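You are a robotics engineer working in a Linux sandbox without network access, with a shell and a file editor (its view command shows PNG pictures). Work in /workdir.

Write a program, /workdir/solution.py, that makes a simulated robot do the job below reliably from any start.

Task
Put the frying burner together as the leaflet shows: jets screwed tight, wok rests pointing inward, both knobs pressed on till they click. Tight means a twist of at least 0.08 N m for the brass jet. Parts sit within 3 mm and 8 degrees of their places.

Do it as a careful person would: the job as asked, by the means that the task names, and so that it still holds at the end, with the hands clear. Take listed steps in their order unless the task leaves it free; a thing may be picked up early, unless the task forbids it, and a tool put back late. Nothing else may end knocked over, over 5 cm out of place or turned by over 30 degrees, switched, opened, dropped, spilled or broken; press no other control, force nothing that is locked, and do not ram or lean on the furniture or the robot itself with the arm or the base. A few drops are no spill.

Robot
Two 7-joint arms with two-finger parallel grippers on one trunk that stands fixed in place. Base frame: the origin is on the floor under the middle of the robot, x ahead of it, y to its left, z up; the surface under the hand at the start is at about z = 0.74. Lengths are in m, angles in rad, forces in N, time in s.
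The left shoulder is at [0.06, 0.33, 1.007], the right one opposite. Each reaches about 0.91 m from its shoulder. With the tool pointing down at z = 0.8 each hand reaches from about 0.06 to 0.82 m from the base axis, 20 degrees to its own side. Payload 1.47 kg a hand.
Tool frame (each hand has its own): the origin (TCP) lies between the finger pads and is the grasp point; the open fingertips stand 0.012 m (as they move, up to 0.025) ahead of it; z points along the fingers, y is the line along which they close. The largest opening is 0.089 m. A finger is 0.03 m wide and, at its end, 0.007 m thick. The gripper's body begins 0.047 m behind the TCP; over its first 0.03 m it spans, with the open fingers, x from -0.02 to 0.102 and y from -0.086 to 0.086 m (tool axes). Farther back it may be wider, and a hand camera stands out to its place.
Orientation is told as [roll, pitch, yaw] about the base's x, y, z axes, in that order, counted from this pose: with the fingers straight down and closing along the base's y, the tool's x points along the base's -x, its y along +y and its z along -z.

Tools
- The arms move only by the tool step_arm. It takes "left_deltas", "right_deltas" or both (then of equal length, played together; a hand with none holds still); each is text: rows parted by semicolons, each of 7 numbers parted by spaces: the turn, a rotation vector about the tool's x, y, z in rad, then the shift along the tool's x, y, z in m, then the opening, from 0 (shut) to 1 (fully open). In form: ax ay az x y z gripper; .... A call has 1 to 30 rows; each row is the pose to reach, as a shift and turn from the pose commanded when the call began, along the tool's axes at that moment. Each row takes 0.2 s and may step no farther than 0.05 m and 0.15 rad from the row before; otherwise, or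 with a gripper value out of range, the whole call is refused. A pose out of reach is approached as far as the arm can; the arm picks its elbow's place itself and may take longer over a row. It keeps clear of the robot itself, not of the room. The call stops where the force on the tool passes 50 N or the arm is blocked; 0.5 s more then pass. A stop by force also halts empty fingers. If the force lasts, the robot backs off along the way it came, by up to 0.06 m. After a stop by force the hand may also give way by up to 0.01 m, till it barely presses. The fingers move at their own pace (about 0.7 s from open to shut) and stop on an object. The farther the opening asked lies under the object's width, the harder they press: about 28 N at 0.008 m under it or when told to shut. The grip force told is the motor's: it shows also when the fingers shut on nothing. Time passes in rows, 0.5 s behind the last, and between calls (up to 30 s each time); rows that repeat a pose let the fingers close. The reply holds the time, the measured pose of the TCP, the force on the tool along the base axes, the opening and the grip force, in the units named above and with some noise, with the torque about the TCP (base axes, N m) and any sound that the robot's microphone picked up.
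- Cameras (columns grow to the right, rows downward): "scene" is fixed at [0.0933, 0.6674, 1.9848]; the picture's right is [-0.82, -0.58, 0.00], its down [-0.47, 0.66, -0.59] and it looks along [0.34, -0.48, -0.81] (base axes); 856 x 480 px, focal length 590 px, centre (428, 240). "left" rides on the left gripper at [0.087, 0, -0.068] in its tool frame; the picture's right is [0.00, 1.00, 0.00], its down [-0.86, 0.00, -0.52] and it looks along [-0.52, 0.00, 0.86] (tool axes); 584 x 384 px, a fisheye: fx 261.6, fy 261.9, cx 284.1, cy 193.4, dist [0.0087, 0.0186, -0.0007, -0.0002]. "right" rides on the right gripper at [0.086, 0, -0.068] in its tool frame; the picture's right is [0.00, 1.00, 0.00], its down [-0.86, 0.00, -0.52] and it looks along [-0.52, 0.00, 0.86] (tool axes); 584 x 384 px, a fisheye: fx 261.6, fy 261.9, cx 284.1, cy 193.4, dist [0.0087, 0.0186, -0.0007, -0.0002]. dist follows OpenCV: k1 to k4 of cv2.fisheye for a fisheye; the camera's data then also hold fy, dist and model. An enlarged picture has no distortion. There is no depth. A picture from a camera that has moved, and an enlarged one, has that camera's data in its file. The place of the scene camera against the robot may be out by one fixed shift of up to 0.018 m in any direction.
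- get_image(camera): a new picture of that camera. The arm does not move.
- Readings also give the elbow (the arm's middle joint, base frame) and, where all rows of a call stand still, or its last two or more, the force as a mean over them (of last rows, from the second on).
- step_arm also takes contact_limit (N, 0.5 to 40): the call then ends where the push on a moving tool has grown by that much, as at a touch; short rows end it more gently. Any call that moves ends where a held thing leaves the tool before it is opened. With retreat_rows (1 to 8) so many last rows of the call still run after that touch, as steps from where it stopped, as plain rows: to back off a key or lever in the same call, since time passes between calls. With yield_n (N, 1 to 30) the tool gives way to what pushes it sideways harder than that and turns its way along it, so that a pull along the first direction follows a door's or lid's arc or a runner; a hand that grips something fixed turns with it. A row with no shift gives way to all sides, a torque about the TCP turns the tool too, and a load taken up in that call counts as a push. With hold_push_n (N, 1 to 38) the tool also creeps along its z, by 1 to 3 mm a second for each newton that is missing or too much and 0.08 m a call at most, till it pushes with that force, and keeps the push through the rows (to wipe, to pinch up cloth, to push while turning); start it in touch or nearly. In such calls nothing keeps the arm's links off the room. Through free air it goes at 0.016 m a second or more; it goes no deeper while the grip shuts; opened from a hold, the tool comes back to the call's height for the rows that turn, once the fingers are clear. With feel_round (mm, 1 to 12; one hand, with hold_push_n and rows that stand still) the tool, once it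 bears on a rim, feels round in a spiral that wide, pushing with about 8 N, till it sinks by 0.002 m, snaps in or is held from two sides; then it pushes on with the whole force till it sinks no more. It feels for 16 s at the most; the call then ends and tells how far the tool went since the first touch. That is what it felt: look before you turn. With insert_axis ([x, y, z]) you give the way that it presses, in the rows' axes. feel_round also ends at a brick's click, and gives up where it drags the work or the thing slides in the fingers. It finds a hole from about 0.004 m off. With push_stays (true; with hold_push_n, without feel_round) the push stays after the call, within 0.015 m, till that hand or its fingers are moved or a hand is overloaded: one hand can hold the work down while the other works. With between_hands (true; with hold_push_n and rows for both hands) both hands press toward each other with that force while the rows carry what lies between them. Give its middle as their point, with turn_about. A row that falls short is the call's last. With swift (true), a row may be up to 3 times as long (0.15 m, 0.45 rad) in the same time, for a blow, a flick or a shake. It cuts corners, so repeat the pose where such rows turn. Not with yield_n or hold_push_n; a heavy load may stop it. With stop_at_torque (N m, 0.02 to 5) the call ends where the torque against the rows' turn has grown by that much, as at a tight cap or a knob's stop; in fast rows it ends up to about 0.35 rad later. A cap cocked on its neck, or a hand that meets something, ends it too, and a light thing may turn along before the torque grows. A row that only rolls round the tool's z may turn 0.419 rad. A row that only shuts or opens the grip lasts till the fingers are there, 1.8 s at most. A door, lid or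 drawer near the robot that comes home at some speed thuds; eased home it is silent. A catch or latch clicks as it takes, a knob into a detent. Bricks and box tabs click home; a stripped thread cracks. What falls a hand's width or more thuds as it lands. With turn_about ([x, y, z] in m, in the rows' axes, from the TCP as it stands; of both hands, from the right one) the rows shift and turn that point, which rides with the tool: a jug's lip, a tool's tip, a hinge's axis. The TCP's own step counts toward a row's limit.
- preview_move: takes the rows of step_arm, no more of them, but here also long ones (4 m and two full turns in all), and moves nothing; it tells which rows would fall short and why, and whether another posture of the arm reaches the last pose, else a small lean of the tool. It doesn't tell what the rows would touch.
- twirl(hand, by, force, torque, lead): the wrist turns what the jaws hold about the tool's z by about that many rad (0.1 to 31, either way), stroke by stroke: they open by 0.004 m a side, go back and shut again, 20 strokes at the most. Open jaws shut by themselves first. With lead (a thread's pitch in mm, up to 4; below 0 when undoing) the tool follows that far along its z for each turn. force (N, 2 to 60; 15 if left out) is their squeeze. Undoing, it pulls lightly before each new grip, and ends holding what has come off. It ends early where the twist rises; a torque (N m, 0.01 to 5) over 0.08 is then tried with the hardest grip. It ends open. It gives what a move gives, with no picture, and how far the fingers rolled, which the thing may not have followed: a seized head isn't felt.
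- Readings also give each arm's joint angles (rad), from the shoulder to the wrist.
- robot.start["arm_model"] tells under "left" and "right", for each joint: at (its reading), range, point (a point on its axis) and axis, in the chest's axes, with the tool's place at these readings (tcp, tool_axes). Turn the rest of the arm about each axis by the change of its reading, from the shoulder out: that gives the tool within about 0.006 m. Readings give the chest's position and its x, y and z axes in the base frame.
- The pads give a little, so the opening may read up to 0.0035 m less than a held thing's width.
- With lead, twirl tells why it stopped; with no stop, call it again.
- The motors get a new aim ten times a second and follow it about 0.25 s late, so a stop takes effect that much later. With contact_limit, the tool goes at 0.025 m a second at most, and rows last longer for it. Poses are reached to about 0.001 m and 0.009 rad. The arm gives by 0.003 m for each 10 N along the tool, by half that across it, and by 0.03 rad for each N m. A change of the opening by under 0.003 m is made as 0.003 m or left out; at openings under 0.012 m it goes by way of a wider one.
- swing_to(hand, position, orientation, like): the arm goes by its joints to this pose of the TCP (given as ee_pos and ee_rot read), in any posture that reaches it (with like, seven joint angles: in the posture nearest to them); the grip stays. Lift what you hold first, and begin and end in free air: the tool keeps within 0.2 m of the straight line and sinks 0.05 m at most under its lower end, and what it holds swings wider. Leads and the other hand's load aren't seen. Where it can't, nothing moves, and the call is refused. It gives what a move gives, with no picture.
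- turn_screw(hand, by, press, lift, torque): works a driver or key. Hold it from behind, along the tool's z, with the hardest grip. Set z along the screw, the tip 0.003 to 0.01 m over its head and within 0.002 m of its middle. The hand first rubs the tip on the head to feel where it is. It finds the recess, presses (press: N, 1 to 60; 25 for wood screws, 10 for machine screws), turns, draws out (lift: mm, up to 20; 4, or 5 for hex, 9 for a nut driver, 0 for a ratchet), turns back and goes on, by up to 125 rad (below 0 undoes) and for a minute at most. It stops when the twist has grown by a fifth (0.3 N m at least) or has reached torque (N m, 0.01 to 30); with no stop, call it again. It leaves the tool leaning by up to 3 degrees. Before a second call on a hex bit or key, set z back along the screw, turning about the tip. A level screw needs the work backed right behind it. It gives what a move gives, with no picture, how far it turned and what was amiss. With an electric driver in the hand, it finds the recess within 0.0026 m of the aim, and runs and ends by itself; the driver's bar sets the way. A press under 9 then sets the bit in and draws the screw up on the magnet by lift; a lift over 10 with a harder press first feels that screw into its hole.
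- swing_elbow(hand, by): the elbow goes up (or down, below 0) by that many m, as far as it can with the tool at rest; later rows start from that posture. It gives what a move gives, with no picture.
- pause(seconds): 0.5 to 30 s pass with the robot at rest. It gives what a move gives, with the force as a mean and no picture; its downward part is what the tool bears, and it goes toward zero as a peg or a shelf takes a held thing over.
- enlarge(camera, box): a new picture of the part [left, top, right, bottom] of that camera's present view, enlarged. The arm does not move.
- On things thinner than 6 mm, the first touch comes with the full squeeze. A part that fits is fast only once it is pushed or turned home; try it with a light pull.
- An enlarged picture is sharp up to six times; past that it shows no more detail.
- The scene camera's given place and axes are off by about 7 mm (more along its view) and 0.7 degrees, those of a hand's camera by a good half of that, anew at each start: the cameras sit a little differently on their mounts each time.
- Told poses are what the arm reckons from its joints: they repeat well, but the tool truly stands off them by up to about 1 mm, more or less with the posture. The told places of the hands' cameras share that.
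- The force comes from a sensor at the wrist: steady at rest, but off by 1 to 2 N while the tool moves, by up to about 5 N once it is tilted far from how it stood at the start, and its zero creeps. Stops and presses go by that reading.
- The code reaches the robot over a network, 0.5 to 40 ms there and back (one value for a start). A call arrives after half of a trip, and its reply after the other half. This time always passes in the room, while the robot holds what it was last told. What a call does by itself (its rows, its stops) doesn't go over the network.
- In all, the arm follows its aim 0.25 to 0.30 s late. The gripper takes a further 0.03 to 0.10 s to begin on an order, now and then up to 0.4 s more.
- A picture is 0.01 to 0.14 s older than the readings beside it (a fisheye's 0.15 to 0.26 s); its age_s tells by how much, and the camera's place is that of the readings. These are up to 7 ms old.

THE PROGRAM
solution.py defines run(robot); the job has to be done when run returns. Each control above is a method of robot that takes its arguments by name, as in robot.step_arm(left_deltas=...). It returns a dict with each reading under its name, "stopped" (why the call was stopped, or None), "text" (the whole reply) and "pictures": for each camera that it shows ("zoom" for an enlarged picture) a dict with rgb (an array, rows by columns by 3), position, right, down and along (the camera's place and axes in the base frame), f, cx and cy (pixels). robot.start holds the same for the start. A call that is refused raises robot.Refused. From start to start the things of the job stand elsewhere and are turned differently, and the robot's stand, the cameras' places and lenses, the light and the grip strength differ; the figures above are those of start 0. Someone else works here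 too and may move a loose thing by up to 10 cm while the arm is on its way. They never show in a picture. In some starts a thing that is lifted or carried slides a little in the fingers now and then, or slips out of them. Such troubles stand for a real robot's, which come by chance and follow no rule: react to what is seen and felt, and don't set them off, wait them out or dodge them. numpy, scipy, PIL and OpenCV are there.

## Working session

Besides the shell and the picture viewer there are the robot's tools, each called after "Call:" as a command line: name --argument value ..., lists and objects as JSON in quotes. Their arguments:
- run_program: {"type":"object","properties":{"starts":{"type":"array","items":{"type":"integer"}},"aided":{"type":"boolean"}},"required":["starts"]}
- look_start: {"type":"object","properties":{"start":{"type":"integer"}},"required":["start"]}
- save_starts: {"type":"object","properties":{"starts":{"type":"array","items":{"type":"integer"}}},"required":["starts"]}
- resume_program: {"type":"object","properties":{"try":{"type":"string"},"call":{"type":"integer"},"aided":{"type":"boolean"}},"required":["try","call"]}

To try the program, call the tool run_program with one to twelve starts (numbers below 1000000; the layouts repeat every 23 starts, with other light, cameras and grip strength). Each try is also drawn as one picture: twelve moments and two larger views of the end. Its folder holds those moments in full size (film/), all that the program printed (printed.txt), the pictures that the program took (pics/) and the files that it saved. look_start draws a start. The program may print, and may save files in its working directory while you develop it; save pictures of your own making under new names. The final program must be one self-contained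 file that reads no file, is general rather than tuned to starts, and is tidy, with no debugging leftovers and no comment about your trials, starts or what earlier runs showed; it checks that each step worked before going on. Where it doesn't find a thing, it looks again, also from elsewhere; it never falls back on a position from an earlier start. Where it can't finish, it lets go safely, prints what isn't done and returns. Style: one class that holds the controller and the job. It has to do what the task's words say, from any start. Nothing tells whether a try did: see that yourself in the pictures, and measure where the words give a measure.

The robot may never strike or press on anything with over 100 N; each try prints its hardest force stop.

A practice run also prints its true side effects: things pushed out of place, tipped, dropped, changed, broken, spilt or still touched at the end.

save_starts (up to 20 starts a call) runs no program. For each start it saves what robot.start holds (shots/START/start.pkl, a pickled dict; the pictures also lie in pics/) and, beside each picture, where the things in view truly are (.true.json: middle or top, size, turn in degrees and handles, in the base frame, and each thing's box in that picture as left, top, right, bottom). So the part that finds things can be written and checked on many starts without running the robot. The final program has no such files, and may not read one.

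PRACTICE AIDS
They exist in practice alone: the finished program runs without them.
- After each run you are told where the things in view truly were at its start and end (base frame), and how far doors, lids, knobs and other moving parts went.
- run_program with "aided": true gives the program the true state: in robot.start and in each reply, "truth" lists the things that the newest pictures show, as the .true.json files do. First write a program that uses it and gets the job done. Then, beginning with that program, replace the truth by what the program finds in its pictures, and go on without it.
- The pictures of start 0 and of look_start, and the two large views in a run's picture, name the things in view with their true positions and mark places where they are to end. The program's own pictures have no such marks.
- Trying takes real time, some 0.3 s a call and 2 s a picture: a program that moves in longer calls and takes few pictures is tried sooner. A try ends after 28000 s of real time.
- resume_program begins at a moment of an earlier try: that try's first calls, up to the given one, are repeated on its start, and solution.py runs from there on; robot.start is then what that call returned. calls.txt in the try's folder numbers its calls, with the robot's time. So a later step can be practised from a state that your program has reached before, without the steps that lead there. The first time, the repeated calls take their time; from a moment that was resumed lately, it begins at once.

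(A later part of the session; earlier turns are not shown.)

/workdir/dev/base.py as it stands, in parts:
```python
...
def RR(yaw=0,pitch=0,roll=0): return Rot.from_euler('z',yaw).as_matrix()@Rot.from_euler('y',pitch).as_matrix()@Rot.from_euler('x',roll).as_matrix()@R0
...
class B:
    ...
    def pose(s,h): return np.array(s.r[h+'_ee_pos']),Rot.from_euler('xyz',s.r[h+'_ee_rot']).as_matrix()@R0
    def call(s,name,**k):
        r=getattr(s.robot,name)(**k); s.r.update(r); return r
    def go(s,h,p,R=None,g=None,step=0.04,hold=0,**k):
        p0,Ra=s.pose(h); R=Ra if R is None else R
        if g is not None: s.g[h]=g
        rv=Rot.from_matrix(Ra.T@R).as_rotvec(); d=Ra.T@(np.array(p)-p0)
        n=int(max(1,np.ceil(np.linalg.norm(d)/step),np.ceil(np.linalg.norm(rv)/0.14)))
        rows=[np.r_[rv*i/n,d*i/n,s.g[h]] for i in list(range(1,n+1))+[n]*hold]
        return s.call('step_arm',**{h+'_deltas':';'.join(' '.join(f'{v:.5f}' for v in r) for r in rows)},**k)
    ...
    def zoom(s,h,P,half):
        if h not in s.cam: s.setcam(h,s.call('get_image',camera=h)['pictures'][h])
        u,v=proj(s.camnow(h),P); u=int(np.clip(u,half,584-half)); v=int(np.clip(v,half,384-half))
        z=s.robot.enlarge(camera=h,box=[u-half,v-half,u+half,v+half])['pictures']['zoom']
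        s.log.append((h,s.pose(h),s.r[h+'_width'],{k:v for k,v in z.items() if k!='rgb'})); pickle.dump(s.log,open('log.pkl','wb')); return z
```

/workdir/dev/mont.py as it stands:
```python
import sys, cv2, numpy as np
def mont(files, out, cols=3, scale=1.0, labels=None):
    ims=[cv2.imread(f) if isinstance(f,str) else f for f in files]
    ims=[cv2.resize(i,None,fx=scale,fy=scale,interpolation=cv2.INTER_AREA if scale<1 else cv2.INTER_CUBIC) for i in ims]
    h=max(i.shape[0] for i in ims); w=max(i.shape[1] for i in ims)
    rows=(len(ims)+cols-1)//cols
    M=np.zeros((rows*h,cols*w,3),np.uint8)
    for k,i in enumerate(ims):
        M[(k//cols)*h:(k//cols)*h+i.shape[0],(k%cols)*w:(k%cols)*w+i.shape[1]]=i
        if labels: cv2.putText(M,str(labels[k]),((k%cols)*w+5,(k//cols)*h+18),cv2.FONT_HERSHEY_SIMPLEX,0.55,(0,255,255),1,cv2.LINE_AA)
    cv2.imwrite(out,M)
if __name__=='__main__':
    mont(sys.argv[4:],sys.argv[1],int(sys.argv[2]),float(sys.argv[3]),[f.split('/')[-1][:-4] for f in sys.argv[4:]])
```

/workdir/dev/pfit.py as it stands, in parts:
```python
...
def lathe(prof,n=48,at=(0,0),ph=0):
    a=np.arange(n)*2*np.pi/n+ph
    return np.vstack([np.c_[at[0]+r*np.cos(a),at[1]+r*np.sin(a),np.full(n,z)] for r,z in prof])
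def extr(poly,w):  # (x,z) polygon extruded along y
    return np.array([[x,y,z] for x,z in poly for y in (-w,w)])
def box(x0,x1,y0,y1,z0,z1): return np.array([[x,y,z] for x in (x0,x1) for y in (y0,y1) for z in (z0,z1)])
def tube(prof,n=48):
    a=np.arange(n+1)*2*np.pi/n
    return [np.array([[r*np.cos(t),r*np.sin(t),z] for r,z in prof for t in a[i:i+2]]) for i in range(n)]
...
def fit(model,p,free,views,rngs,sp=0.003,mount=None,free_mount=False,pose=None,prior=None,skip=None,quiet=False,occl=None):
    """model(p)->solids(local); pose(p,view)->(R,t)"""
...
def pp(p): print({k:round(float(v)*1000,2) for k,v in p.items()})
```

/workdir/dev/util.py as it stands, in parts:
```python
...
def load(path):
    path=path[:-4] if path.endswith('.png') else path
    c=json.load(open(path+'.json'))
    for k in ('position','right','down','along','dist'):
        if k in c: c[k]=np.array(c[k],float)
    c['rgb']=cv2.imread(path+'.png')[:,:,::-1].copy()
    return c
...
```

View /workdir/pics/m.png

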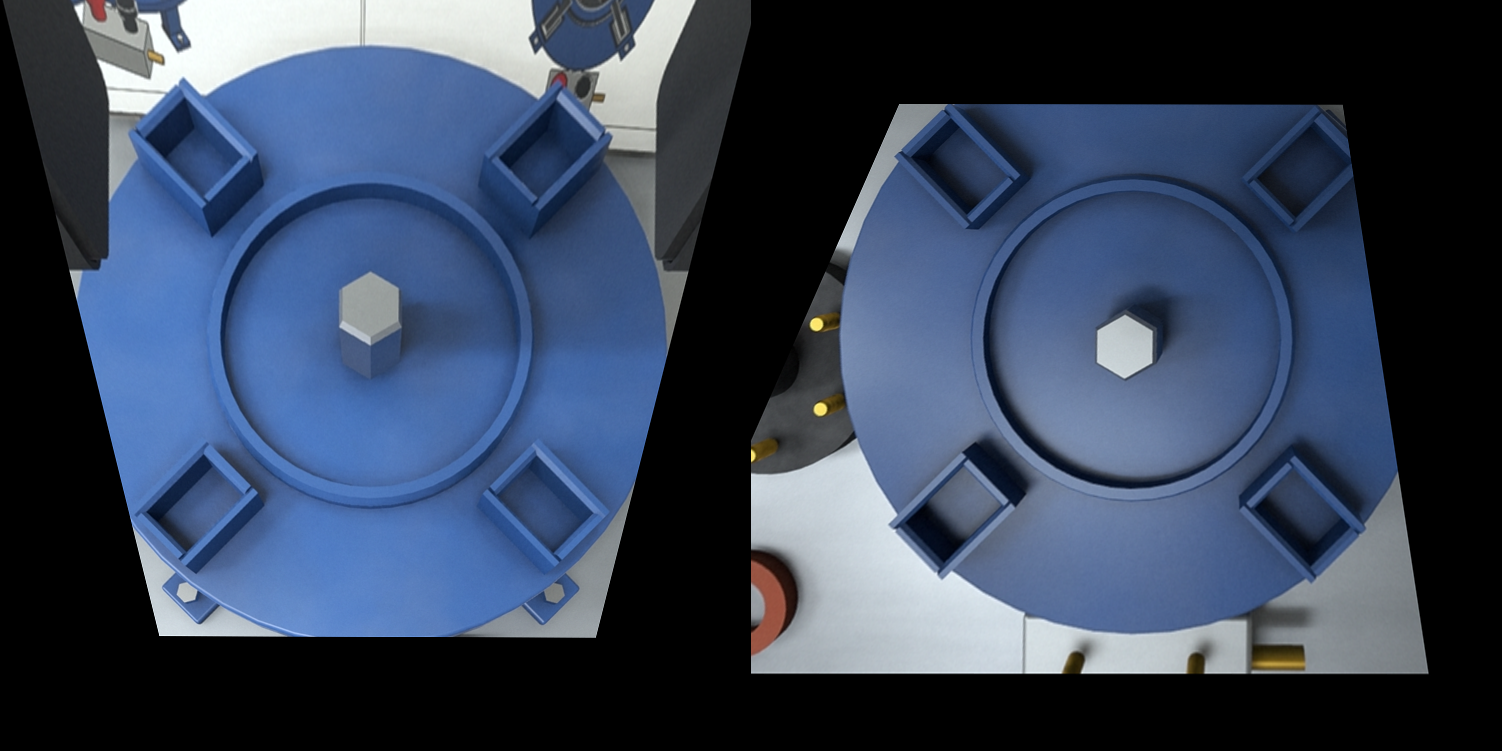

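```bash
cd /workdir; time python3 dev/fitbase.py
```

```text
rng 14 n 9001 med 2.147
rng 10 n 8917 med 1.733
rng 7 n 8740 med 1.465
{'x': 664.55, 'y': -21.04, 'z': 740.0, 'yaw': -1.75, 'H': 51.62, 'th': 10.0, 'R': 124.62, 'ri': 60.0, 'ro': 65.0, 'rh': 6.0, 'af': 25.0, 'hh': 20.44, 'hc': 2.0, 'hcr': 1.5, 'sr': 99.0, 'sa': 16.0, 'sb': 11.5, 'sw': 4.0, 'sc': 1.5, 'sh': 14.0, 'vr': 4.0, 'vh': 54.0, 'vc': 2.0, 'vcr': 1.0, 'vx': -147.0, 'vy': 27.0, 'bh': 34.0, 'b0': -180.0, 'b1': -132.0, 'by': 50.0}
[ 4.68869357e-04  4.29171336e-06  1.33683804e-03  5.81802498e-03
 -3.79806095e-04 -4.45584932e-03]
rng 7 n 8907 med 1.333
rng 5 n 8812 med 1.112
rng 4 n 8759 med 0.988
rng 3 n 8439 med 0.87
rng 2 n 7377 med 0.651
rng 2 n 7196 med 0.601
{'x': 665.27, 'y': -20.55, 'z': 740.0, 'yaw': 2.88, 'H': 49.15, 'th': 9.93, 'R': 126.48, 'ri': 61.67, 'ro': 66.33, 'rh': 6.33, 'af': 23.85, 'hh': 21.58, 'hc': 2.12, 'hcr': 1.29, 'sr': 99.86, 'sa': 17.27, 'sb': 11.81, 'sw': 3.7, 'sc': 1.04, 'sh': 13.42, 'vr': 3.83, 'vh': 53.58, 'vc': 1.17, 'vcr': 1.09, 'vx': -148.76, 'vy': 26.33, 'bh': 33.33, 'b0': -181.34, 'b1': -133.71, 'by': 51.36}
[ 3.24501507e-04  7.87683761e-05  2.82007015e-04  1.11157542e-02
  7.41773683e-04 -7.65633059e-03]
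real	0m9.888s
user	0m18.250s
sys	0m0.180s
```

View /workdir/pics/m.png

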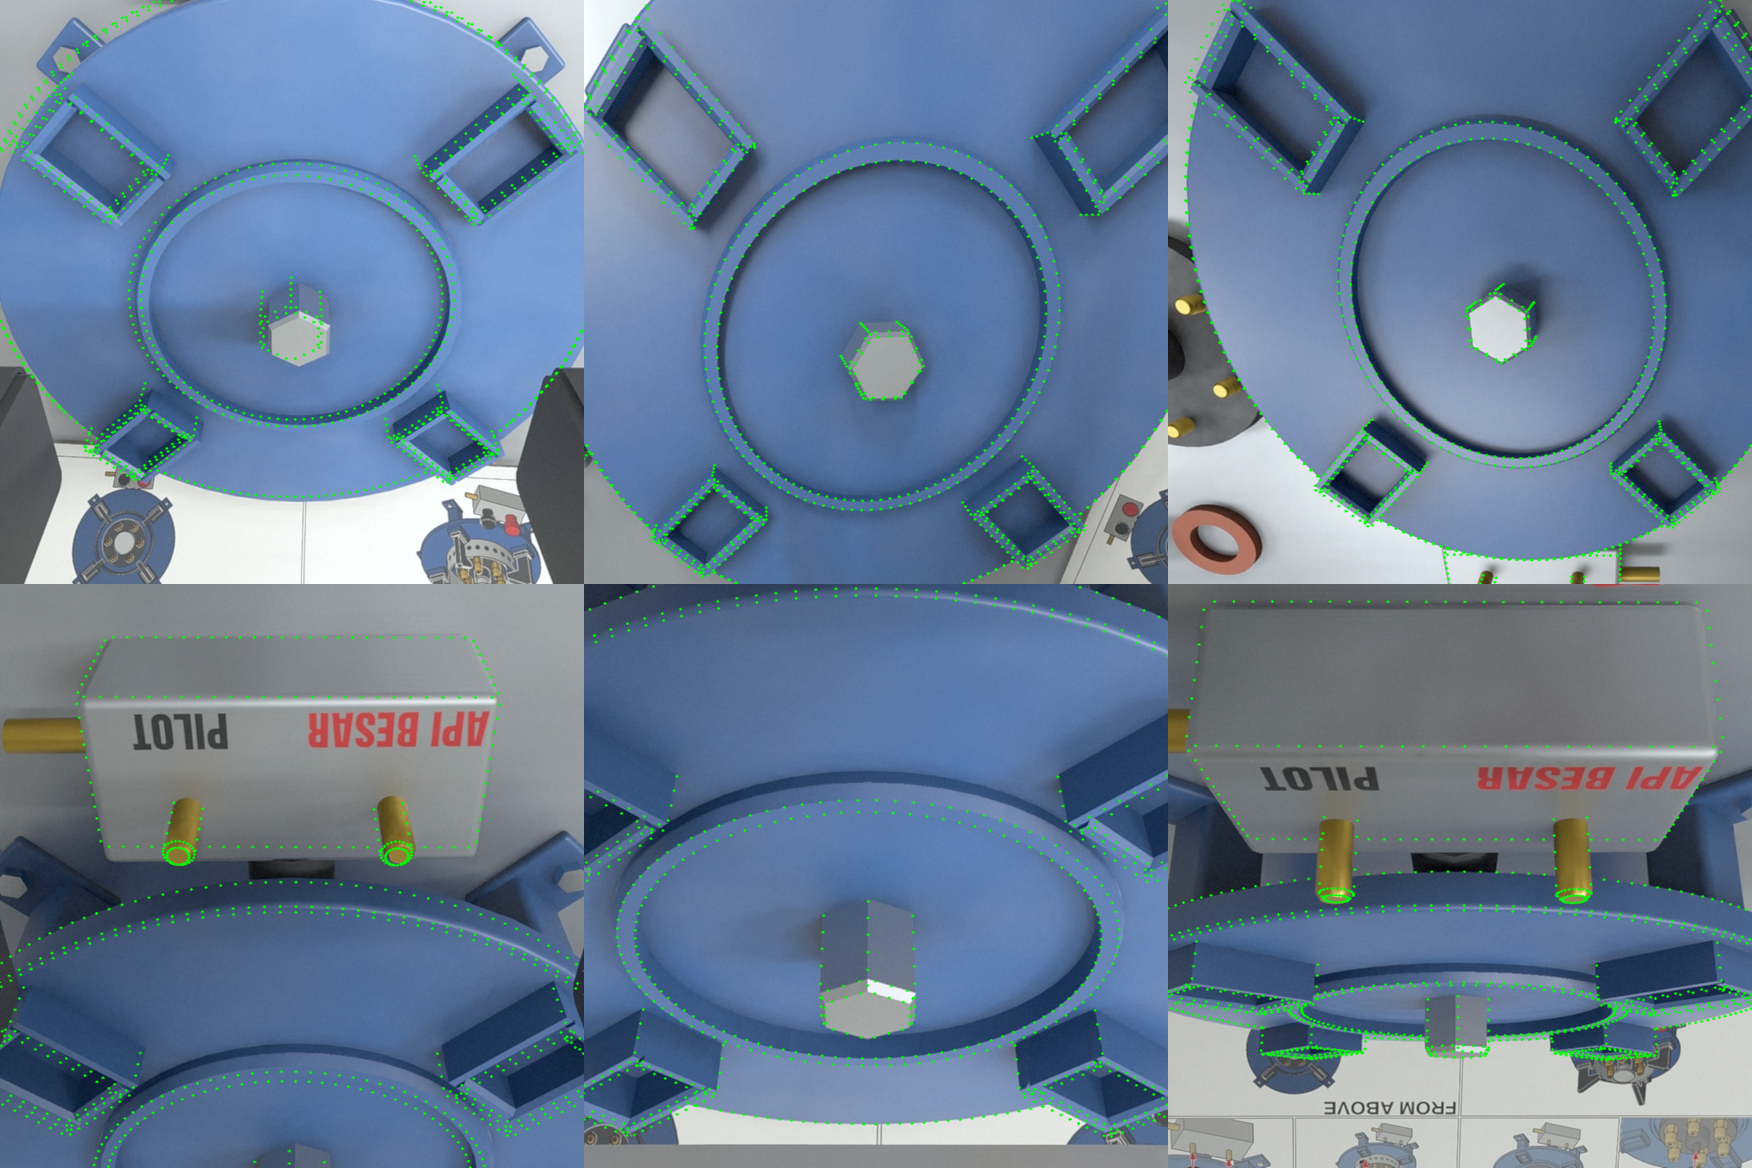

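```bash
cd /workdir; cat dev/base.py > solution.py; cat >> solution.py <<'E'
def run(robot):
    b=B(robot); h='right'
    b.call('swing_to',hand='left', position=[0.35,0.42,1.05], orientation=[0,0,0])
    def err(p,R,tag):
        q,Q=b.pose(h); print(tag,b.r['t'],((q-p)*1000).round(1),(Rot.from_matrix(Q@R.T).as_rotvec()*1000).round(0),b.r[h+'_joint angles'])
    C=[0.665,-0.02,0.80]
    for i,(p,yaw,pitch) in enumerate((([0.60,-0.02,0.93],0,0),([0.62,-0.08,0.93],0.6,0),([0.62,-0.02,0.93],-0.8,0),([0.62,-0.06,0.93],-1.6,0),([0.62,-0.06,0.95],-3.14,0),([0.62,-0.08,0.93],-4.6,0),([0.5,-0.08,0.93],-2.4,0),([0.48,-0.02,0.86],0,0),([0.46,-0.02,0.85],0,-0.7),([0.56,-0.02,0.87],0,-0.4))):
        R=RR(yaw,pitch); b.go(h,p,R); err(p,R,'go')
        for k in range(3 if i<4 else 1):
            b.call('pause',seconds=0.5); err(p,R,' pause')
        if i<4:
            for k in range(3):
                b.call('step_arm',right_deltas='0 0 0 0 0 0.0005 1'); p=np.array(p)-[0,0,0.0005]; err(p,R,' down')
        b.call('pause',seconds=1.0); err(p,R,' pause')
        if i!=6: b.zoom(h,C if i<7 or i==9 else [0.56,-0.02,0.79],120)
    def look(h,P,yaw,half,dz=0.05,back=0.0,pitch=0):
        R=RR(yaw,pitch); p=np.array([P[0],P[1],P[2]+dz])+R[:,0]*back
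        b.go(h,b.pose(h)[0]*[1,1,0]+[0,0,0.9]); b.go(h,[p[0],p[1],0.9],R); b.go(h,p,R); b.call('pause',seconds=1.0); b.zoom(h,P,half)
    b.go(h,[0.45,-0.1,0.95],RR())
    for yaw,pitch in ((0,0),(-1.5,0),(-0.3,-0.6)): look(h,[0.368,-0.177,0.755],yaw,40,0.06,0.02,pitch)
    for yaw,pitch in ((0,0),(-1.6,0),(-2.6,0),(-1.25,-0.5),(0.3,-0.6)): look(h,[0.394,-0.277,0.781],yaw,75,0.08,0.04,pitch)
    for yaw,pitch in ((0,0),(-1.6,-0.3)): look(h,[0.469,-0.354,0.748],yaw,36,0.11,0.0,pitch)
    for yaw,pitch in ((0,0),(-1.5,0),(0,-0.7)): look(h,[0.425,0.005,0.756],yaw,55,0.07,0.02,pitch)
    look(h,[0.50,-0.26,0.75],0,100,0.12,0.0,0)
    b.go(h,[0.4,-0.3,1.0],RR())
    h='left'
    b.go(h,[0.45,0.2,0.95],RR())
    for p,yaw in (([0.60,0.0,0.93],0),([0.62,0.03,0.93],1.5),([0.62,0.03,0.95],3.1),([0.60,0.05,0.93],4.6),([0.5,0.1,0.95],2.3),([0.5,0.0,0.88],0)):
        b.go(h,p,RR(yaw)); b.call('pause',seconds=1.0); b.zoom(h,C,120)
    for yaw,pitch in ((0,0),(1.5,0),(0.3,-0.8)): look(h,[0.445,0.173,0.755],yaw,60,0.07,0.03,pitch)
    for yaw,pitch in ((0,0),(1.5,0)): look(h,[0.519,0.186,0.744],yaw,55,0.08,0.02,pitch)
    for yaw,pitch in ((0,0),(1.5,0),(-0.3,-0.6)): look(h,[0.643,0.168,0.766],yaw,90,0.11,0.03,pitch)
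    for yaw,pitch in ((0,0),(1.5,0),(0.3,-0.6)): look(h,[0.601,0.407,0.76],yaw,120,0.11,0.04,pitch)
    b.go(h,[0.45,0.3,0.95],RR())
    for g in (1,0.55,0.2):
        b.go(h,[0.45,0.3,0.95],RR(),g=g,hold=8); b.call('get_image',camera=h); b.zoom(h,[0.45,0.3,0.96],130)
E
```

```text
(no output)
```

Call:
run_program --starts '[0]' --aided true

```text
start 0: the program ran to its end; ended at 269 s after 216 calls; force stops 0; side effects: none; picture: runs/005_start0/film.png
truly, at the start (base frame, m): fibre seal middle [0.519, 0.186, 0.744], turned -91.0 degrees; burner head middle [0.643, 0.168, 0.766], turned -56.0 degrees; flame spreader middle [0.445, 0.173, 0.755], turned -84.0 degrees; wind shield middle [0.601, 0.407, 0.76], turned -17.0 degrees; wok rest middle [0.394, -0.277, 0.781], turned -72.0 degrees; wok rest middle [0.64, -0.226, 0.781], turned -86.0 degrees; wok rest middle [0.811, -0.35, 0.781], turned 18.0 degrees; wok rest middle [0.515, -0.427, 0.781], turned -148.0 degrees; brass jet middle [0.724, -0.251, 0.755], turned 45.0 degrees; brass jet middle [0.722, -0.481, 0.755], turned -43.0 degrees; brass jet middle [0.368, -0.177, 0.755], turned -176.0 degrees; brass jet middle [0.469, -0.354, 0.748], turned -13.0 degrees; brass jet middle [0.744, -0.209, 0.755], turned -112.0 degrees; brass jet middle [0.365, -0.385, 0.755], turned 6.0 degrees; red valve knob middle [0.425, 0.005, 0.756], turned -73.0 degrees; black valve knob middle [0.513, 0.252, 0.756], turned 85.0 degrees
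truly, at the end (base frame, m): fibre seal middle [0.519, 0.186, 0.744], turned -91.0 degrees; burner head middle [0.643, 0.168, 0.766], turned -56.0 degrees; flame spreader middle [0.445, 0.173, 0.755], turned -84.0 degrees; wind shield middle [0.601, 0.407, 0.76], turned -17.0 degrees; wok rest middle [0.394, -0.277, 0.781], turned -72.0 degrees; wok rest middle [0.64, -0.226, 0.781], turned -86.0 degrees; wok rest middle [0.811, -0.35, 0.781], turned 18.0 degrees; wok rest middle [0.515, -0.427, 0.781], turned -148.0 degrees; brass jet middle [0.724, -0.251, 0.755], turned 45.0 degrees; brass jet middle [0.722, -0.481, 0.755], turned -43.0 degrees; brass jet middle [0.368, -0.177, 0.755], turned -176.0 degrees; brass jet middle [0.469, -0.354, 0.748], turned -13.0 degrees; brass jet middle [0.744, -0.209, 0.755], turned -112.0 degrees; brass jet middle [0.365, -0.385, 0.755], turned 6.0 degrees; red valve knob middle [0.425, 0.005, 0.756], turned -73.0 degrees; black valve knob middle [0.513, 0.252, 0.756], turned 85.0 degrees

 pause 30.9 [0.2 0.2 0.1] [0. 3. 3.] [0.18, 0.688, 0.499, 1.255, -0.321, 1.279, -1.67]
go 32.8 [-0.4  0.3 -0.5] [ 2.  3. -5.] [0.187, 0.581, 0.363, 1.386, -0.206, 1.215, -0.969]
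 pause 33.9 [-0.1  0.   0. ] [ 2.  2. -4.] [0.187, 0.579, 0.363, 1.384, -0.206, 1.215, -0.972]
 pause 34.9 [-0.1  0.   0. ] [ 2.  2. -4.] [0.187, 0.579, 0.363, 1.384, -0.206, 1.215, -0.972]
 pause 35.9 [-0.2  0.   0. ] [ 2.  2. -4.] [0.187, 0.579, 0.363, 1.384, -0.206, 1.215, -0.972]
 down 36.7 [-0.1  0.1 -0.8] [ 2.  2. -4.] [0.187, 0.581, 0.363, 1.388, -0.206, 1.213, -0.97]
 down 37.4 [-0.1  0.2 -0.2] [ 2.  2. -4.] [0.185, 0.581, 0.363, 1.388, -0.206, 1.213, -0.97]
 down 38.2 [ 0.  -0.1 -0.8] [ 2.  2. -4.] [0.185, 0.581, 0.363, 1.389, -0.208, 1.211, -0.97]
 pause 39.7 [ 0.   0.  -0.7] [ 2.  2. -4.] [0.185, 0.581, 0.363, 1.389, -0.208, 1.211, -0.97]
go 42.5 [-0.4 -0.1 -0.4] [-1.  0. -3.] [0.374, 0.545, 0.106, 1.349, -0.059, 1.251, 0.485]
 pause 43.6 [-0.4 -0.2 -0.1] [ 0.  0. -2.] [0.372, 0.543, 0.106, 1.351, -0.059, 1.251, 0.483]
 pause 45.1 [-0.4 -0.2 -0.1] [ 0.  0. -2.] [0.372, 0.543, 0.106, 1.351, -0.059, 1.251, 0.483]
go 47.9 [0.2 0.5 0.4] [-4. -2.  1.] [0.524, 0.524, -0.136, 1.438, 0.07, 1.185, 1.838]
 pause 49.0 [0.3 0.3 0.3] [-3. -1.  5.] [0.524, 0.525, -0.136, 1.438, 0.068, 1.185, 1.834]
 pause 50.5 [0.3 0.3 0.4] [-3. -1.  5.] [0.524, 0.524, -0.136, 1.438, 0.068, 1.185, 1.834]
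go 54.3 [ 0.   0.2 -1. ] [-3. -7. -2.] [0.356, 0.155, 0.171, 1.969, -0.038, 1.016, -0.195]
 pause 55.3 [-0.2  0.6 -0.3] [-1. -6. -5.] [0.356, 0.155, 0.171, 1.967, -0.037, 1.018, -0.192]
 pause 56.9 [-0.2  0.6 -0.3] [-1. -6. -5.] [0.356, 0.155, 0.171, 1.967, -0.037, 1.018, -0.192]
go 61.0 [-0.6  0.1  0.6] [-2.  3.  2.] [0.208, 0.33, 0.461, 1.977, -0.188, 0.88, -2.375]
 pause 62.1 [-0.5  0.   0.6] [-2.  3.  0.] [0.208, 0.33, 0.459, 1.977, -0.187, 0.878, -2.374]
 pause 63.6 [-0.5  0.   0.6] [-2.  3.  0.] [0.208, 0.33, 0.459, 1.977, -0.187, 0.878, -2.374]
go 65.4 [ 1.  -0.2  0.2] [ 4. -0.  1.] [0.508, 0.147, 0.232, 2.363, -1.44, 0.478, -1.127]
 pause 66.4 [ 0.8 -0.1 -0.2] [ 2.  4. -1.] [0.506, 0.148, 0.234, 2.363, -1.435, 0.48, -1.134]
 pause 68.0 [ 0.8 -0.1 -0.2] [ 2.  4. -1.] [0.506, 0.148, 0.234, 2.363, -1.435, 0.48, -1.134]
go 69.3 [-0.1 -0.2 -0.7] [-0.  2.  5.] [0.281, 0.346, 0.333, 2.016, -0.653, 0.546, -2.049]
 pause 70.3 [-0.6  0.  -0.5] [ 2. -2.  6.] [0.281, 0.344, 0.332, 2.018, -0.656, 0.545, -2.046]
 pause 71.9 [-0.5  0.  -0.5] [ 2. -2.  6.] [0.281, 0.344, 0.332, 2.018, -0.656, 0.545, -2.046]
```

```bash
cd /workdir; head -36 runs/005_start0/printed.txt;  ls runs/005_start0/pics/*zoom.png | xargs -n1 basename | cut -c1-3 | tr '\n' ' '
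```

```text
go 4.8 [-0.1 -0.6  0.6] [0. 0. 0.] [0.845, 0.595, -0.452, 1.381, 0.265, 1.225, -2.77]
 pause 5.8 [ 0.  -0.5  0.9] [2. 0. 0.] [0.845, 0.595, -0.452, 1.381, 0.265, 1.225, -2.77]
 pause 6.8 [ 0.  -0.6  0.9] [0. 0. 0.] [0.845, 0.595, -0.452, 1.381, 0.265, 1.225, -2.77]
 pause 7.8 [ 0.  -0.6  0.9] [0. 0. 0.] [0.845, 0.595, -0.452, 1.381, 0.265, 1.225, -2.77]
 down 9.4 [ 0.  -0.4 -0.8] [0. 0. 0.] [0.845, 0.597, -0.452, 1.382, 0.265, 1.22, -2.772]
 down 10.2 [ 0.  -0.4 -0.1] [2. 0. 0.] [0.845, 0.597, -0.452, 1.382, 0.265, 1.22, -2.772]
 down 10.9 [ 0.  -0.3 -0.7] [2. 0. 0.] [0.845, 0.599, -0.45, 1.384, 0.265, 1.218, -2.772]
 pause 12.5 [-0.1 -0.3 -0.8] [2. 0. 0.] [0.845, 0.599, -0.45, 1.384, 0.265, 1.218, -2.772]
go 14.2 [ 0.6 -1.   0.6] [-3. -2.  2.] [-0.124, 0.646, 0.763, 1.422, -0.457, 1.253, -3.063]
 pause 15.2 [-0.2 -0.3  0.5] [-2. -0.  2.] [-0.122, 0.646, 0.763, 1.424, -0.454, 1.253, -3.063]
 pause 16.3 [-0.3 -0.3  0.5] [-2. -0.  2.] [-0.124, 0.646, 0.763, 1.424, -0.454, 1.253, -3.063]
 pause 17.3 [-0.3 -0.3  0.5] [-2. -0.  2.] [-0.124, 0.646, 0.763, 1.424, -0.454, 1.253, -3.063]
 down 18.1 [-0.2 -0.3  1. ] [-2. -0.  2.] [-0.124, 0.646, 0.763, 1.424, -0.454, 1.253, -3.063]
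 down 18.8 [-0.2 -0.3  0.4] [-2. -0.  2.] [-0.124, 0.646, 0.761, 1.426, -0.456, 1.251, -3.063]
 down 19.6 [-0.2 -0.3  1. ] [-2. -0.  2.] [-0.124, 0.646, 0.763, 1.426, -0.456, 1.251, -3.063]
 pause 21.1 [-0.2 -0.3  1. ] [-2. -0.  2.] [-0.124, 0.646, 0.763, 1.426, -0.456, 1.251, -3.063]
go 23.9 [ 0.1  0.1 -0.9] [-1.  4. -1.] [0.18, 0.686, 0.497, 1.255, -0.319, 1.281, -1.667]
 pause 25.0 [ 0.2  0.2 -0.6] [0. 3. 3.] [0.18, 0.686, 0.499, 1.253, -0.319, 1.283, -1.67]
 pause 26.0 [ 0.3  0.2 -0.5] [0. 3. 3.] [0.18, 0.686, 0.499, 1.253, -0.319, 1.283, -1.67]
 pause 27.0 [ 0.3  0.2 -0.5] [0. 3. 3.] [0.18, 0.686, 0.499, 1.253, -0.319, 1.283, -1.67]
 down 27.8 [ 0.2  0.2 -0. ] [0. 3. 3.] [0.18, 0.686, 0.499, 1.253, -0.319, 1.283, -1.67]
 down 28.6 [ 0.2  0.1 -0.5] [0. 3. 3.] [0.18, 0.688, 0.499, 1.255, -0.321, 1.279, -1.67]
 down 29.3 [0.2 0.2 0.1] [0. 3. 3.] [0.18, 0.688, 0.499, 1.255, -0.321, 1.279, -1.67]
 pause 30.9 [0.2 0.2 0.1] [0. 3. 3.] [0.18, 0.688, 0.499, 1.255, -0.321, 1.279, -1.67]
go 32.8 [-0.4  0.3 -0.5] [ 2.  3. -5.] [0.187, 0.581, 0.363, 1.386, -0.206, 1.215, -0.969]
 pause 33.9 [-0.1  0.   0. ] [ 2.  2. -4.] [0.187, 0.579, 0.363, 1.384, -0.206, 1.215, -0.972]
 pause 34.9 [-0.1  0.   0. ] [ 2.  2. -4.] [0.187, 0.579, 0.363, 1.384, -0.206, 1.215, -0.972]
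 pause 35.9 [-0.2  0.   0. ] [ 2.  2. -4.] [0.187, 0.579, 0.363, 1.384, -0.206, 1.215, -0.972]
 down 36.7 [-0.1  0.1 -0.8] [ 2.  2. -4.] [0.187, 0.581, 0.363, 1.388, -0.206, 1.213, -0.97]
 down 37.4 [-0.1  0.2 -0.2] [ 2.  2. -4.] [0.185, 0.581, 0.363, 1.388, -0.206, 1.213, -0.97]
 down 38.2 [ 0.  -0.1 -0.8] [ 2.  2. -4.] [0.185, 0.581, 0.363, 1.389, -0.208, 1.211, -0.97]
 pause 39.7 [ 0.   0.  -0.7] [ 2.  2. -4.] [0.185, 0.581, 0.363, 1.389, -0.208, 1.211, -0.97]
go 42.5 [-0.4 -0.1 -0.4] [-1.  0. -3.] [0.374, 0.545, 0.106, 1.349, -0.059, 1.251, 0.485]
 pause 43.6 [-0.4 -0.2 -0.1] [ 0.  0. -2.] [0.372, 0.543, 0.106, 1.351, -0.059, 1.251, 0.483]
 pause 45.1 [-0.4 -0.2 -0.1] [ 0.  0. -2.] [0.372, 0.543, 0.106, 1.351, -0.059, 1.251, 0.483]
go 47.9 [0.2 0.5 0.4] [-4. -2.  1.] [0.524, 0.524, -0.136, 1.438, 0.07, 1.185, 1.838]
012 022 033 043 048 053 062 067 072 079 085 091 097 103 109 115 121 127 133 138 144 150 156 161 165 168 172 175 179 184 190 195 201 206 212 217 223 228 234 239 243 247 250 
```

```bash
cd /workdir; cat > dev/fitbase2.py <<'E'
from fitbase import *
d='runs/005_start0/pics/'
V=[load(d+f'{i:03d}_zoom') for i in (12,22,33,43,48,53,62,67,72)]
p,m=pickle.load(open('dev/base0.pkl','rb')); p['b1']=-.131
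p,m,o=fit(base,p,['x','y','yaw','H','R','hh'],V,[8,6,4],0.004,m,free_mount=True)
p,m,o=fit(base,p,[k for k in p if k!='z'],V,[5,4,3,2,2,1.5],0.003,m,True)
pp(p);print(m.round(4))
VL=[load(d+f'{i:03d}_zoom') for i in (161,165,168,172,175,179)]
p2,m2,o2=fit(base,p,['x','y','yaw','z'],VL,[14,10,8,6,4,3,2,2],0.004,None,free_mount=True)
print([round(p2[k]*1000,2) for k in ('x','y','z','yaw')],m2.round(4))
mont([o[0],o[3],o[6],o[8],o2[1],o2[3]],'pics/m.png',3)
pickle.dump((p,m,m2),open('dev/base1.pkl','wb'))
E
python3 dev/fitbase2.py; python3 dev/mont.py pics/m2.png 7 0.42 $(ls runs/005_start0/pics/*zoom.png | sed -n '10,23p;30,43p')
```

```text
rng 8 n 8946 med 0.732
rng 6 n 8888 med 0.633
rng 4 n 8814 med 0.577
rng 5 n 12333 med 0.437
rng 4 n 12311 med 0.362
rng 3 n 12162 med 0.344
rng 2 n 11893 med 0.327
rng 2 n 11878 med 0.326
rng 1.5 n 11633 med 0.317
{'x': 665.16, 'y': -20.45, 'z': 740.0, 'yaw': 1.36, 'H': 49.59, 'th': 10.05, 'R': 126.73, 'ri': 61.87, 'ro': 66.53, 'rh': 6.18, 'af': 24.03, 'hh': 21.47, 'hc': 2.17, 'hcr': 1.31, 'sr': 99.93, 'sa': 16.47, 'sb': 11.49, 'sw': 4.18, 'sc': 1.55, 'sh': 12.2, 'vr': 3.84, 'vh': 53.82, 'vc': 1.39, 'vcr': 1.11, 'vx': -148.11, 'vy': 26.93, 'bh': 35.55, 'b0': -181.39, 'b1': -130.16, 'by': 51.05}
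[-0.0003 -0.     -0.0003  0.0082  0.0024 -0.0033]
rng 14 n 5543 med 1.162
rng 10 n 5482 med 0.298
rng 8 n 5467 med 0.255
rng 6 n 5431 med 0.243
rng 4 n 5395 med 0.229
rng 3 n 5339 med 0.216
rng 2 n 5205 med 0.205
rng 2 n 5197 med 0.202
[np.float64(665.7), np.float64(-19.89), np.float64(741.43), np.float64(0.54)] [ 0.0009  0.0034 -0.001   0.0019  0.0034 -0.0012]
```

View /workdir/pics/m.png

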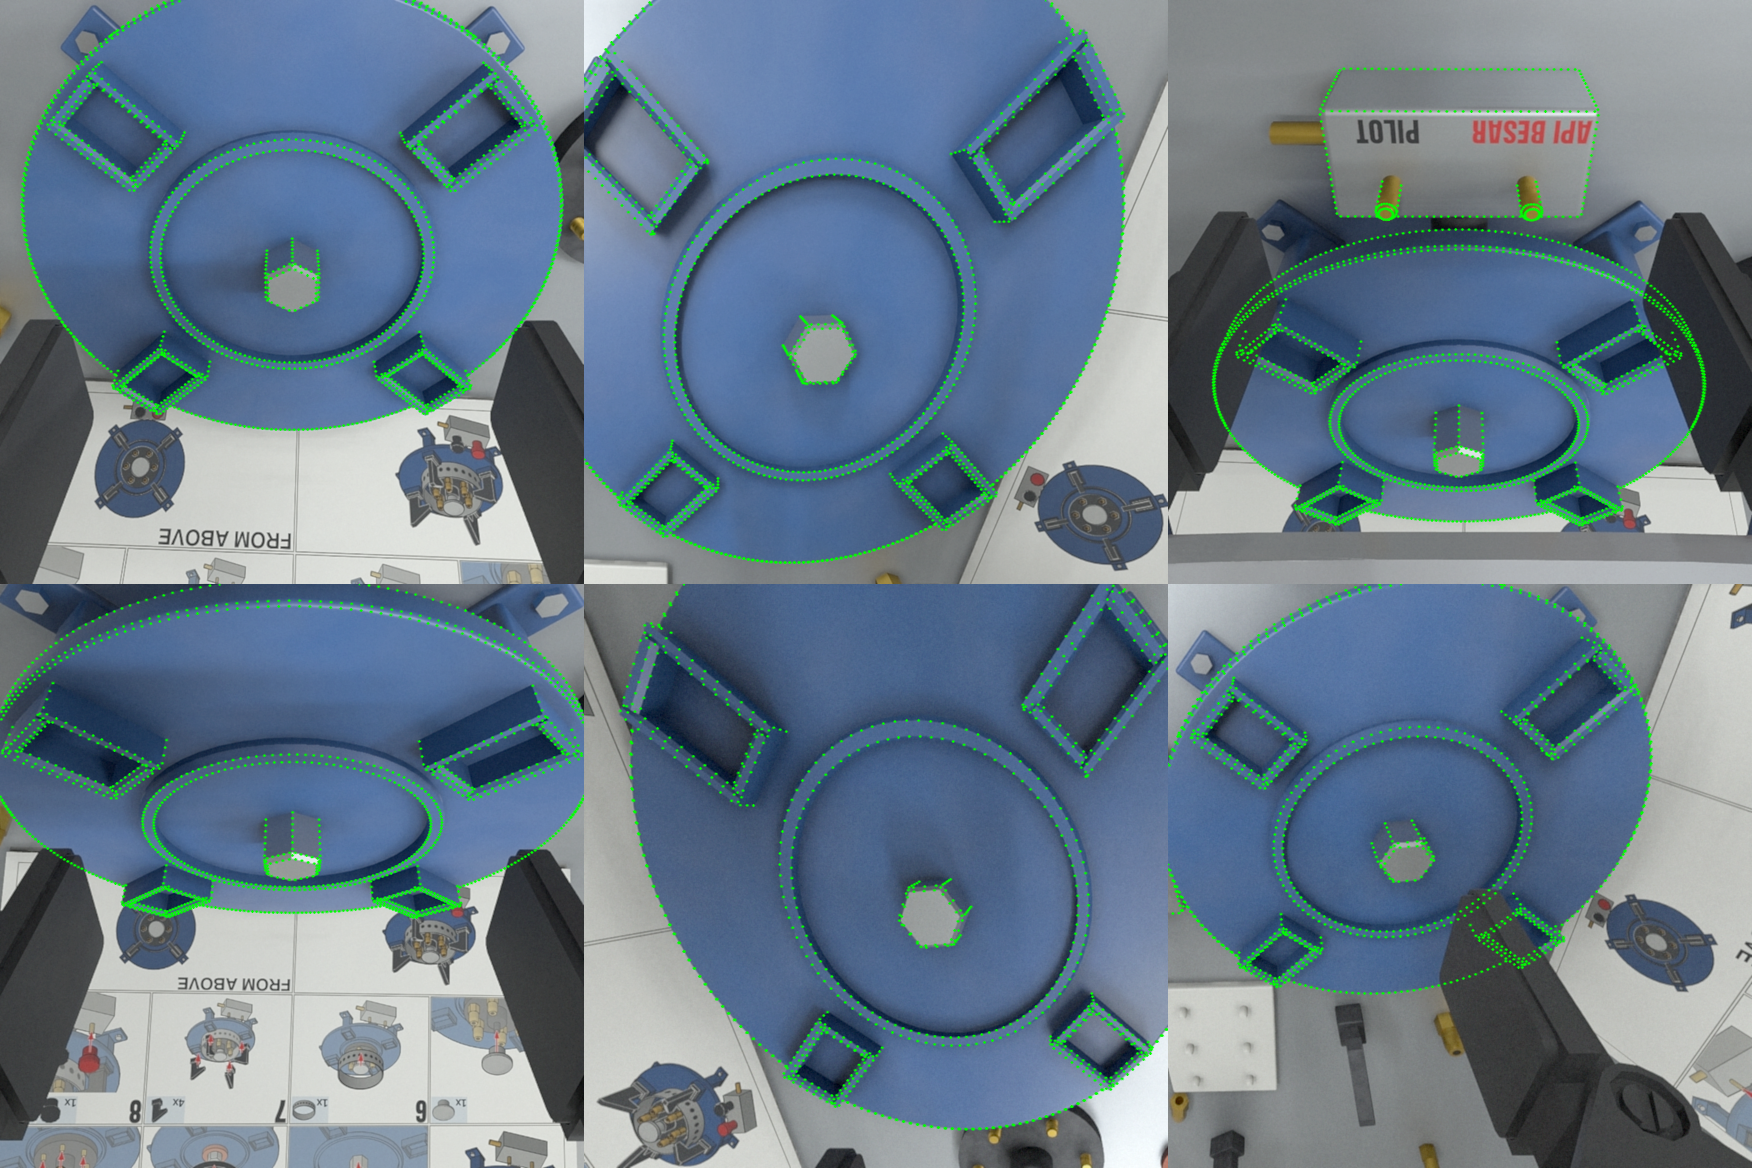

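View /workdir/pics/m2.png

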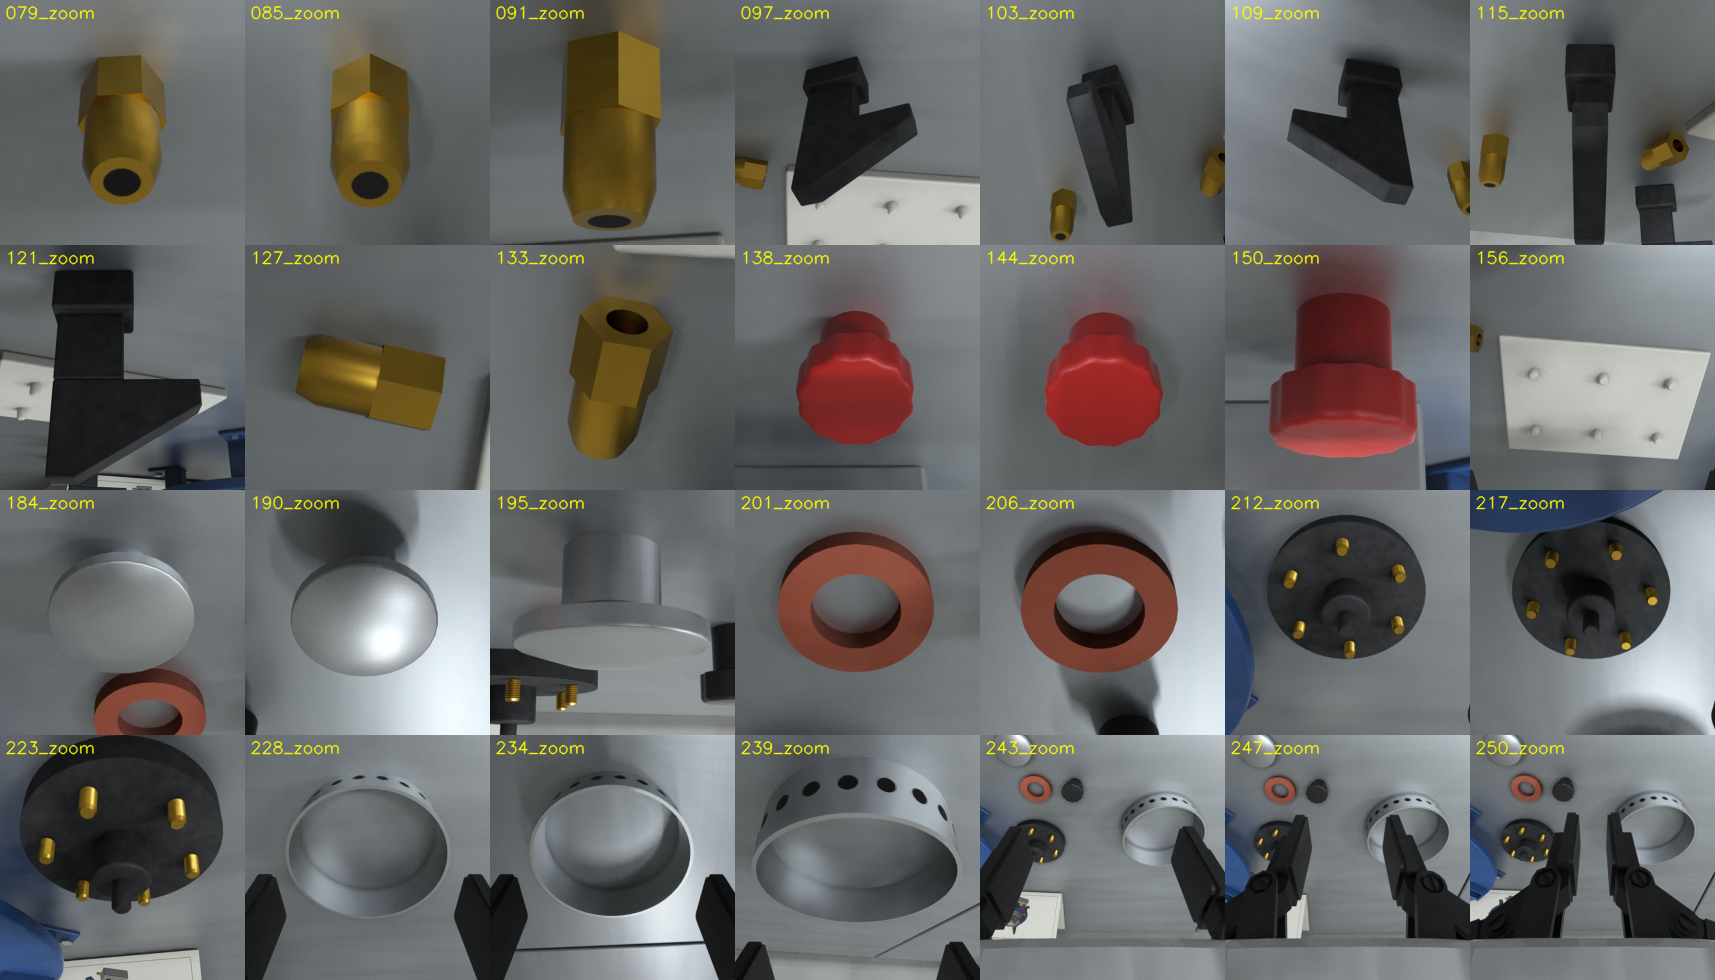

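```bash
cd /workdir; cat > dev/fitparts.py <<'E'
from pfit import *
d='runs/005_start0/pics/'
_,mr,ml=pickle.load(open('dev/base1.pkl','rb'))
L=lambda ids:[load(d+f'{i:03d}_zoom') for i in ids]
k6=1/np.cos(np.pi/6); outs=[]
def go(name,model,p,ids,m,first,fixed=(),sp=0.001,r0=(30,20,12,8)):
    V=L(ids)
    p,_,o=fit(model,p,first,V,r0,sp,m,quiet=True)
    p,_,o=fit(model,p,[k for k in p if k not in fixed],V,[10,8,6,4,3,2],sp,m,quiet=True)
    print(name,end=' ');pp(p); outs.extend([o[0],o[-1]])
def jet(p): return [lathe([(p['af']/2*k6,0),(p['af']/2*k6,p['h1'])],6),lathe([(p['r'],p['h1']-.001),(p['r'],p['h2']),(p['rt'],p['h'])],32),lathe([(p['rh'],p['h']-.001),(p['rh'],p['h']+.0001)],24)]
go('jet',jet,dict(x=.368,y=-.177,z=.74,yaw=np.radians(-176+30),af=.016,h1=.015,r=.0075,h2=.026,rt=.0055,h=.031,rh=.003),(79,85,91),mr,['x','y','yaw','z'],r0=(40,30,20,12))
def rest(p): return [box(-p['a'],p['a'],-p['b'],p['b'],0,p['hf']),box(p['p0'],p['p1'],-p['w'],p['w'],p['hf']-.001,p['ha']+.001),extr([(p['p0'],p['ha']),(p['xt'],p['ha']),(p['xt'],p['ht']),(p['xk'],p['h']),(p['p0'],p['h'])],p['w'])]
best=None
for s in (1,):
    yaw=np.radians(-72+180); c=np.array([.394,-.277])-0.012*np.array([np.cos(yaw),np.sin(yaw)])
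    go('rest',rest,dict(x=c[0],y=c[1],z=.74,yaw=yaw,a=.016,b=.011,hf=.016,p0=-.013,p1=.012,w=.006,ha=.044,xt=.04,ht=.052,xk=-.003,h=.082),(97,103,109,115,121),mr,['x','y','yaw'],sp=0.002)
def knob(p): return [lathe([(p['r1'],0),(p['r1'],p['h1']+.001)],32),lathe([(p['r'],p['h1']),(p['r'],p['h']-p['c']),(p['r']-p['c'],p['h'])],32)]
go('knob',knob,dict(x=.425,y=.005,z=.74,yaw=0,r1=.012,h1=.02,r=.0165,h=.032,c=.0015),(138,144,150),mr,['x','y'],('yaw',))
def spr(p): return [lathe([(p['r1'],0),(p['r1'],p['h1']+.001)],32),lathe([(p['r'],p['h1']),(p['r'],p['h2']),(p['r']-.001,p['h2']+.001),(p['r']*.6,p['h2']*.36+p['h']*.64),(.002,p['h'])],32)]
go('spreader',spr,dict(x=.445,y=.173,z=.741,yaw=0,r1=.014,h1=.02,r=.025,h2=.026,h=.030),(184,190,195),ml,['x','y'],('yaw',))
def seal(p): return tube([(p['ri'],0),(p['r'],0),(p['r'],p['h']),(p['ri'],p['h'])],32)
go('seal',seal,dict(x=.519,y=.186,z=.741,yaw=0,ri=.0145,r=.0255,h=.008),(201,206),ml,['x','y'],('yaw',))
def head(p): return [lathe([(p['r'],0),(p['r'],p['h1'])],48),lathe([(p['r2'],p['h1']-.001),(p['r2'],p['h2']-.001),(p['r2']-.001,p['h2'])],32),lathe([(p['r3'],p['h2']-.001),(p['r3'],p['h']-.0015),(p['r3']-.001,p['h'])],24)]+[lathe([(p['rs'],p['h1']-.001),(p['rs'],p['hs']-p['cs']),(p['rs']-p['cr'],p['hs'])],16,(p['R']*np.cos(a),p['R']*np.sin(a))) for a in np.arange(6)*np.pi/3]
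for dy in (0,30):
  go('head',head,dict(x=.643,y=.168,z=.741,yaw=np.radians(-56+dy),r=.054,h1=.014,r2=.015,h2=.036,r3=.005,h=.052,rs=.004,hs=.026,cs=.0015,cr=.001,R=.039),(212,217,223),ml,['x','y','yaw'],r0=(15,10,8))
def shield(p): return tube([(p['ri'],0),(p['r'],0),(p['r'],p['h']),(p['ri'],p['h'])],64)
go('shield',shield,dict(x=.601,y=.407,z=.741,yaw=0,ri=.07,r=.073,h=.04),(228,234,239),ml,['x','y'],('yaw',),sp=0.003,r0=(10,6))
mont(outs,'pics/m.png',4,0.72)
E
python3 dev/fitparts.py
```

```text
jet {'x': 368.65, 'y': -177.68, 'z': 739.84, 'yaw': -2551.19, 'af': 16.52, 'h1': 14.05, 'r': 8.0, 'h2': 25.79, 'rt': 6.21, 'h': 31.07, 'rh': 3.6}
rest {'x': 397.6, 'y': -288.82, 'z': 740.55, 'yaw': 1893.68, 'a': 15.72, 'b': 10.93, 'hf': 16.28, 'p0': -13.93, 'p1': 11.85, 'w': 5.77, 'ha': 45.42, 'xt': 39.45, 'ht': 54.49, 'xk': -4.53, 'h': 80.86}
knob {'x': 425.98, 'y': 3.7, 'z': 739.28, 'yaw': 0.0, 'r1': 12.08, 'h1': 20.03, 'r': 17.24, 'h': 32.08, 'c': 1.46}
spreader {'x': 445.18, 'y': 173.7, 'z': 740.93, 'yaw': 0.0, 'r1': 13.01, 'h1': 21.03, 'r': 25.0, 'h2': 25.91, 'h': 31.7}
seal {'x': 519.48, 'y': 186.07, 'z': 741.21, 'yaw': 0.0, 'ri': 14.54, 'r': 25.0, 'h': 7.89}
head {'x': 643.49, 'y': 167.86, 'z': 740.97, 'yaw': -983.43, 'r': 54.04, 'h1': 13.95, 'r2': 15.88, 'h2': 35.87, 'r3': 4.94, 'h': 52.14, 'rs': 4.04, 'hs': 26.06, 'cs': 1.5, 'cr': 0.99, 'R': 40.02}
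head {'x': 643.5, 'y': 167.86, 'z': 740.96, 'yaw': -452.56, 'r': 54.05, 'h1': 13.96, 'r2': 15.89, 'h2': 35.84, 'r3': 4.94, 'h': 52.14, 'rs': 4.17, 'hs': 27.05, 'cs': 2.31, 'cr': 1.27, 'R': 39.46}
shield {'x': 601.96, 'y': 407.55, 'z': 741.04, 'yaw': 0.0, 'ri': 69.79, 'r': 72.59, 'h': 39.97}
```

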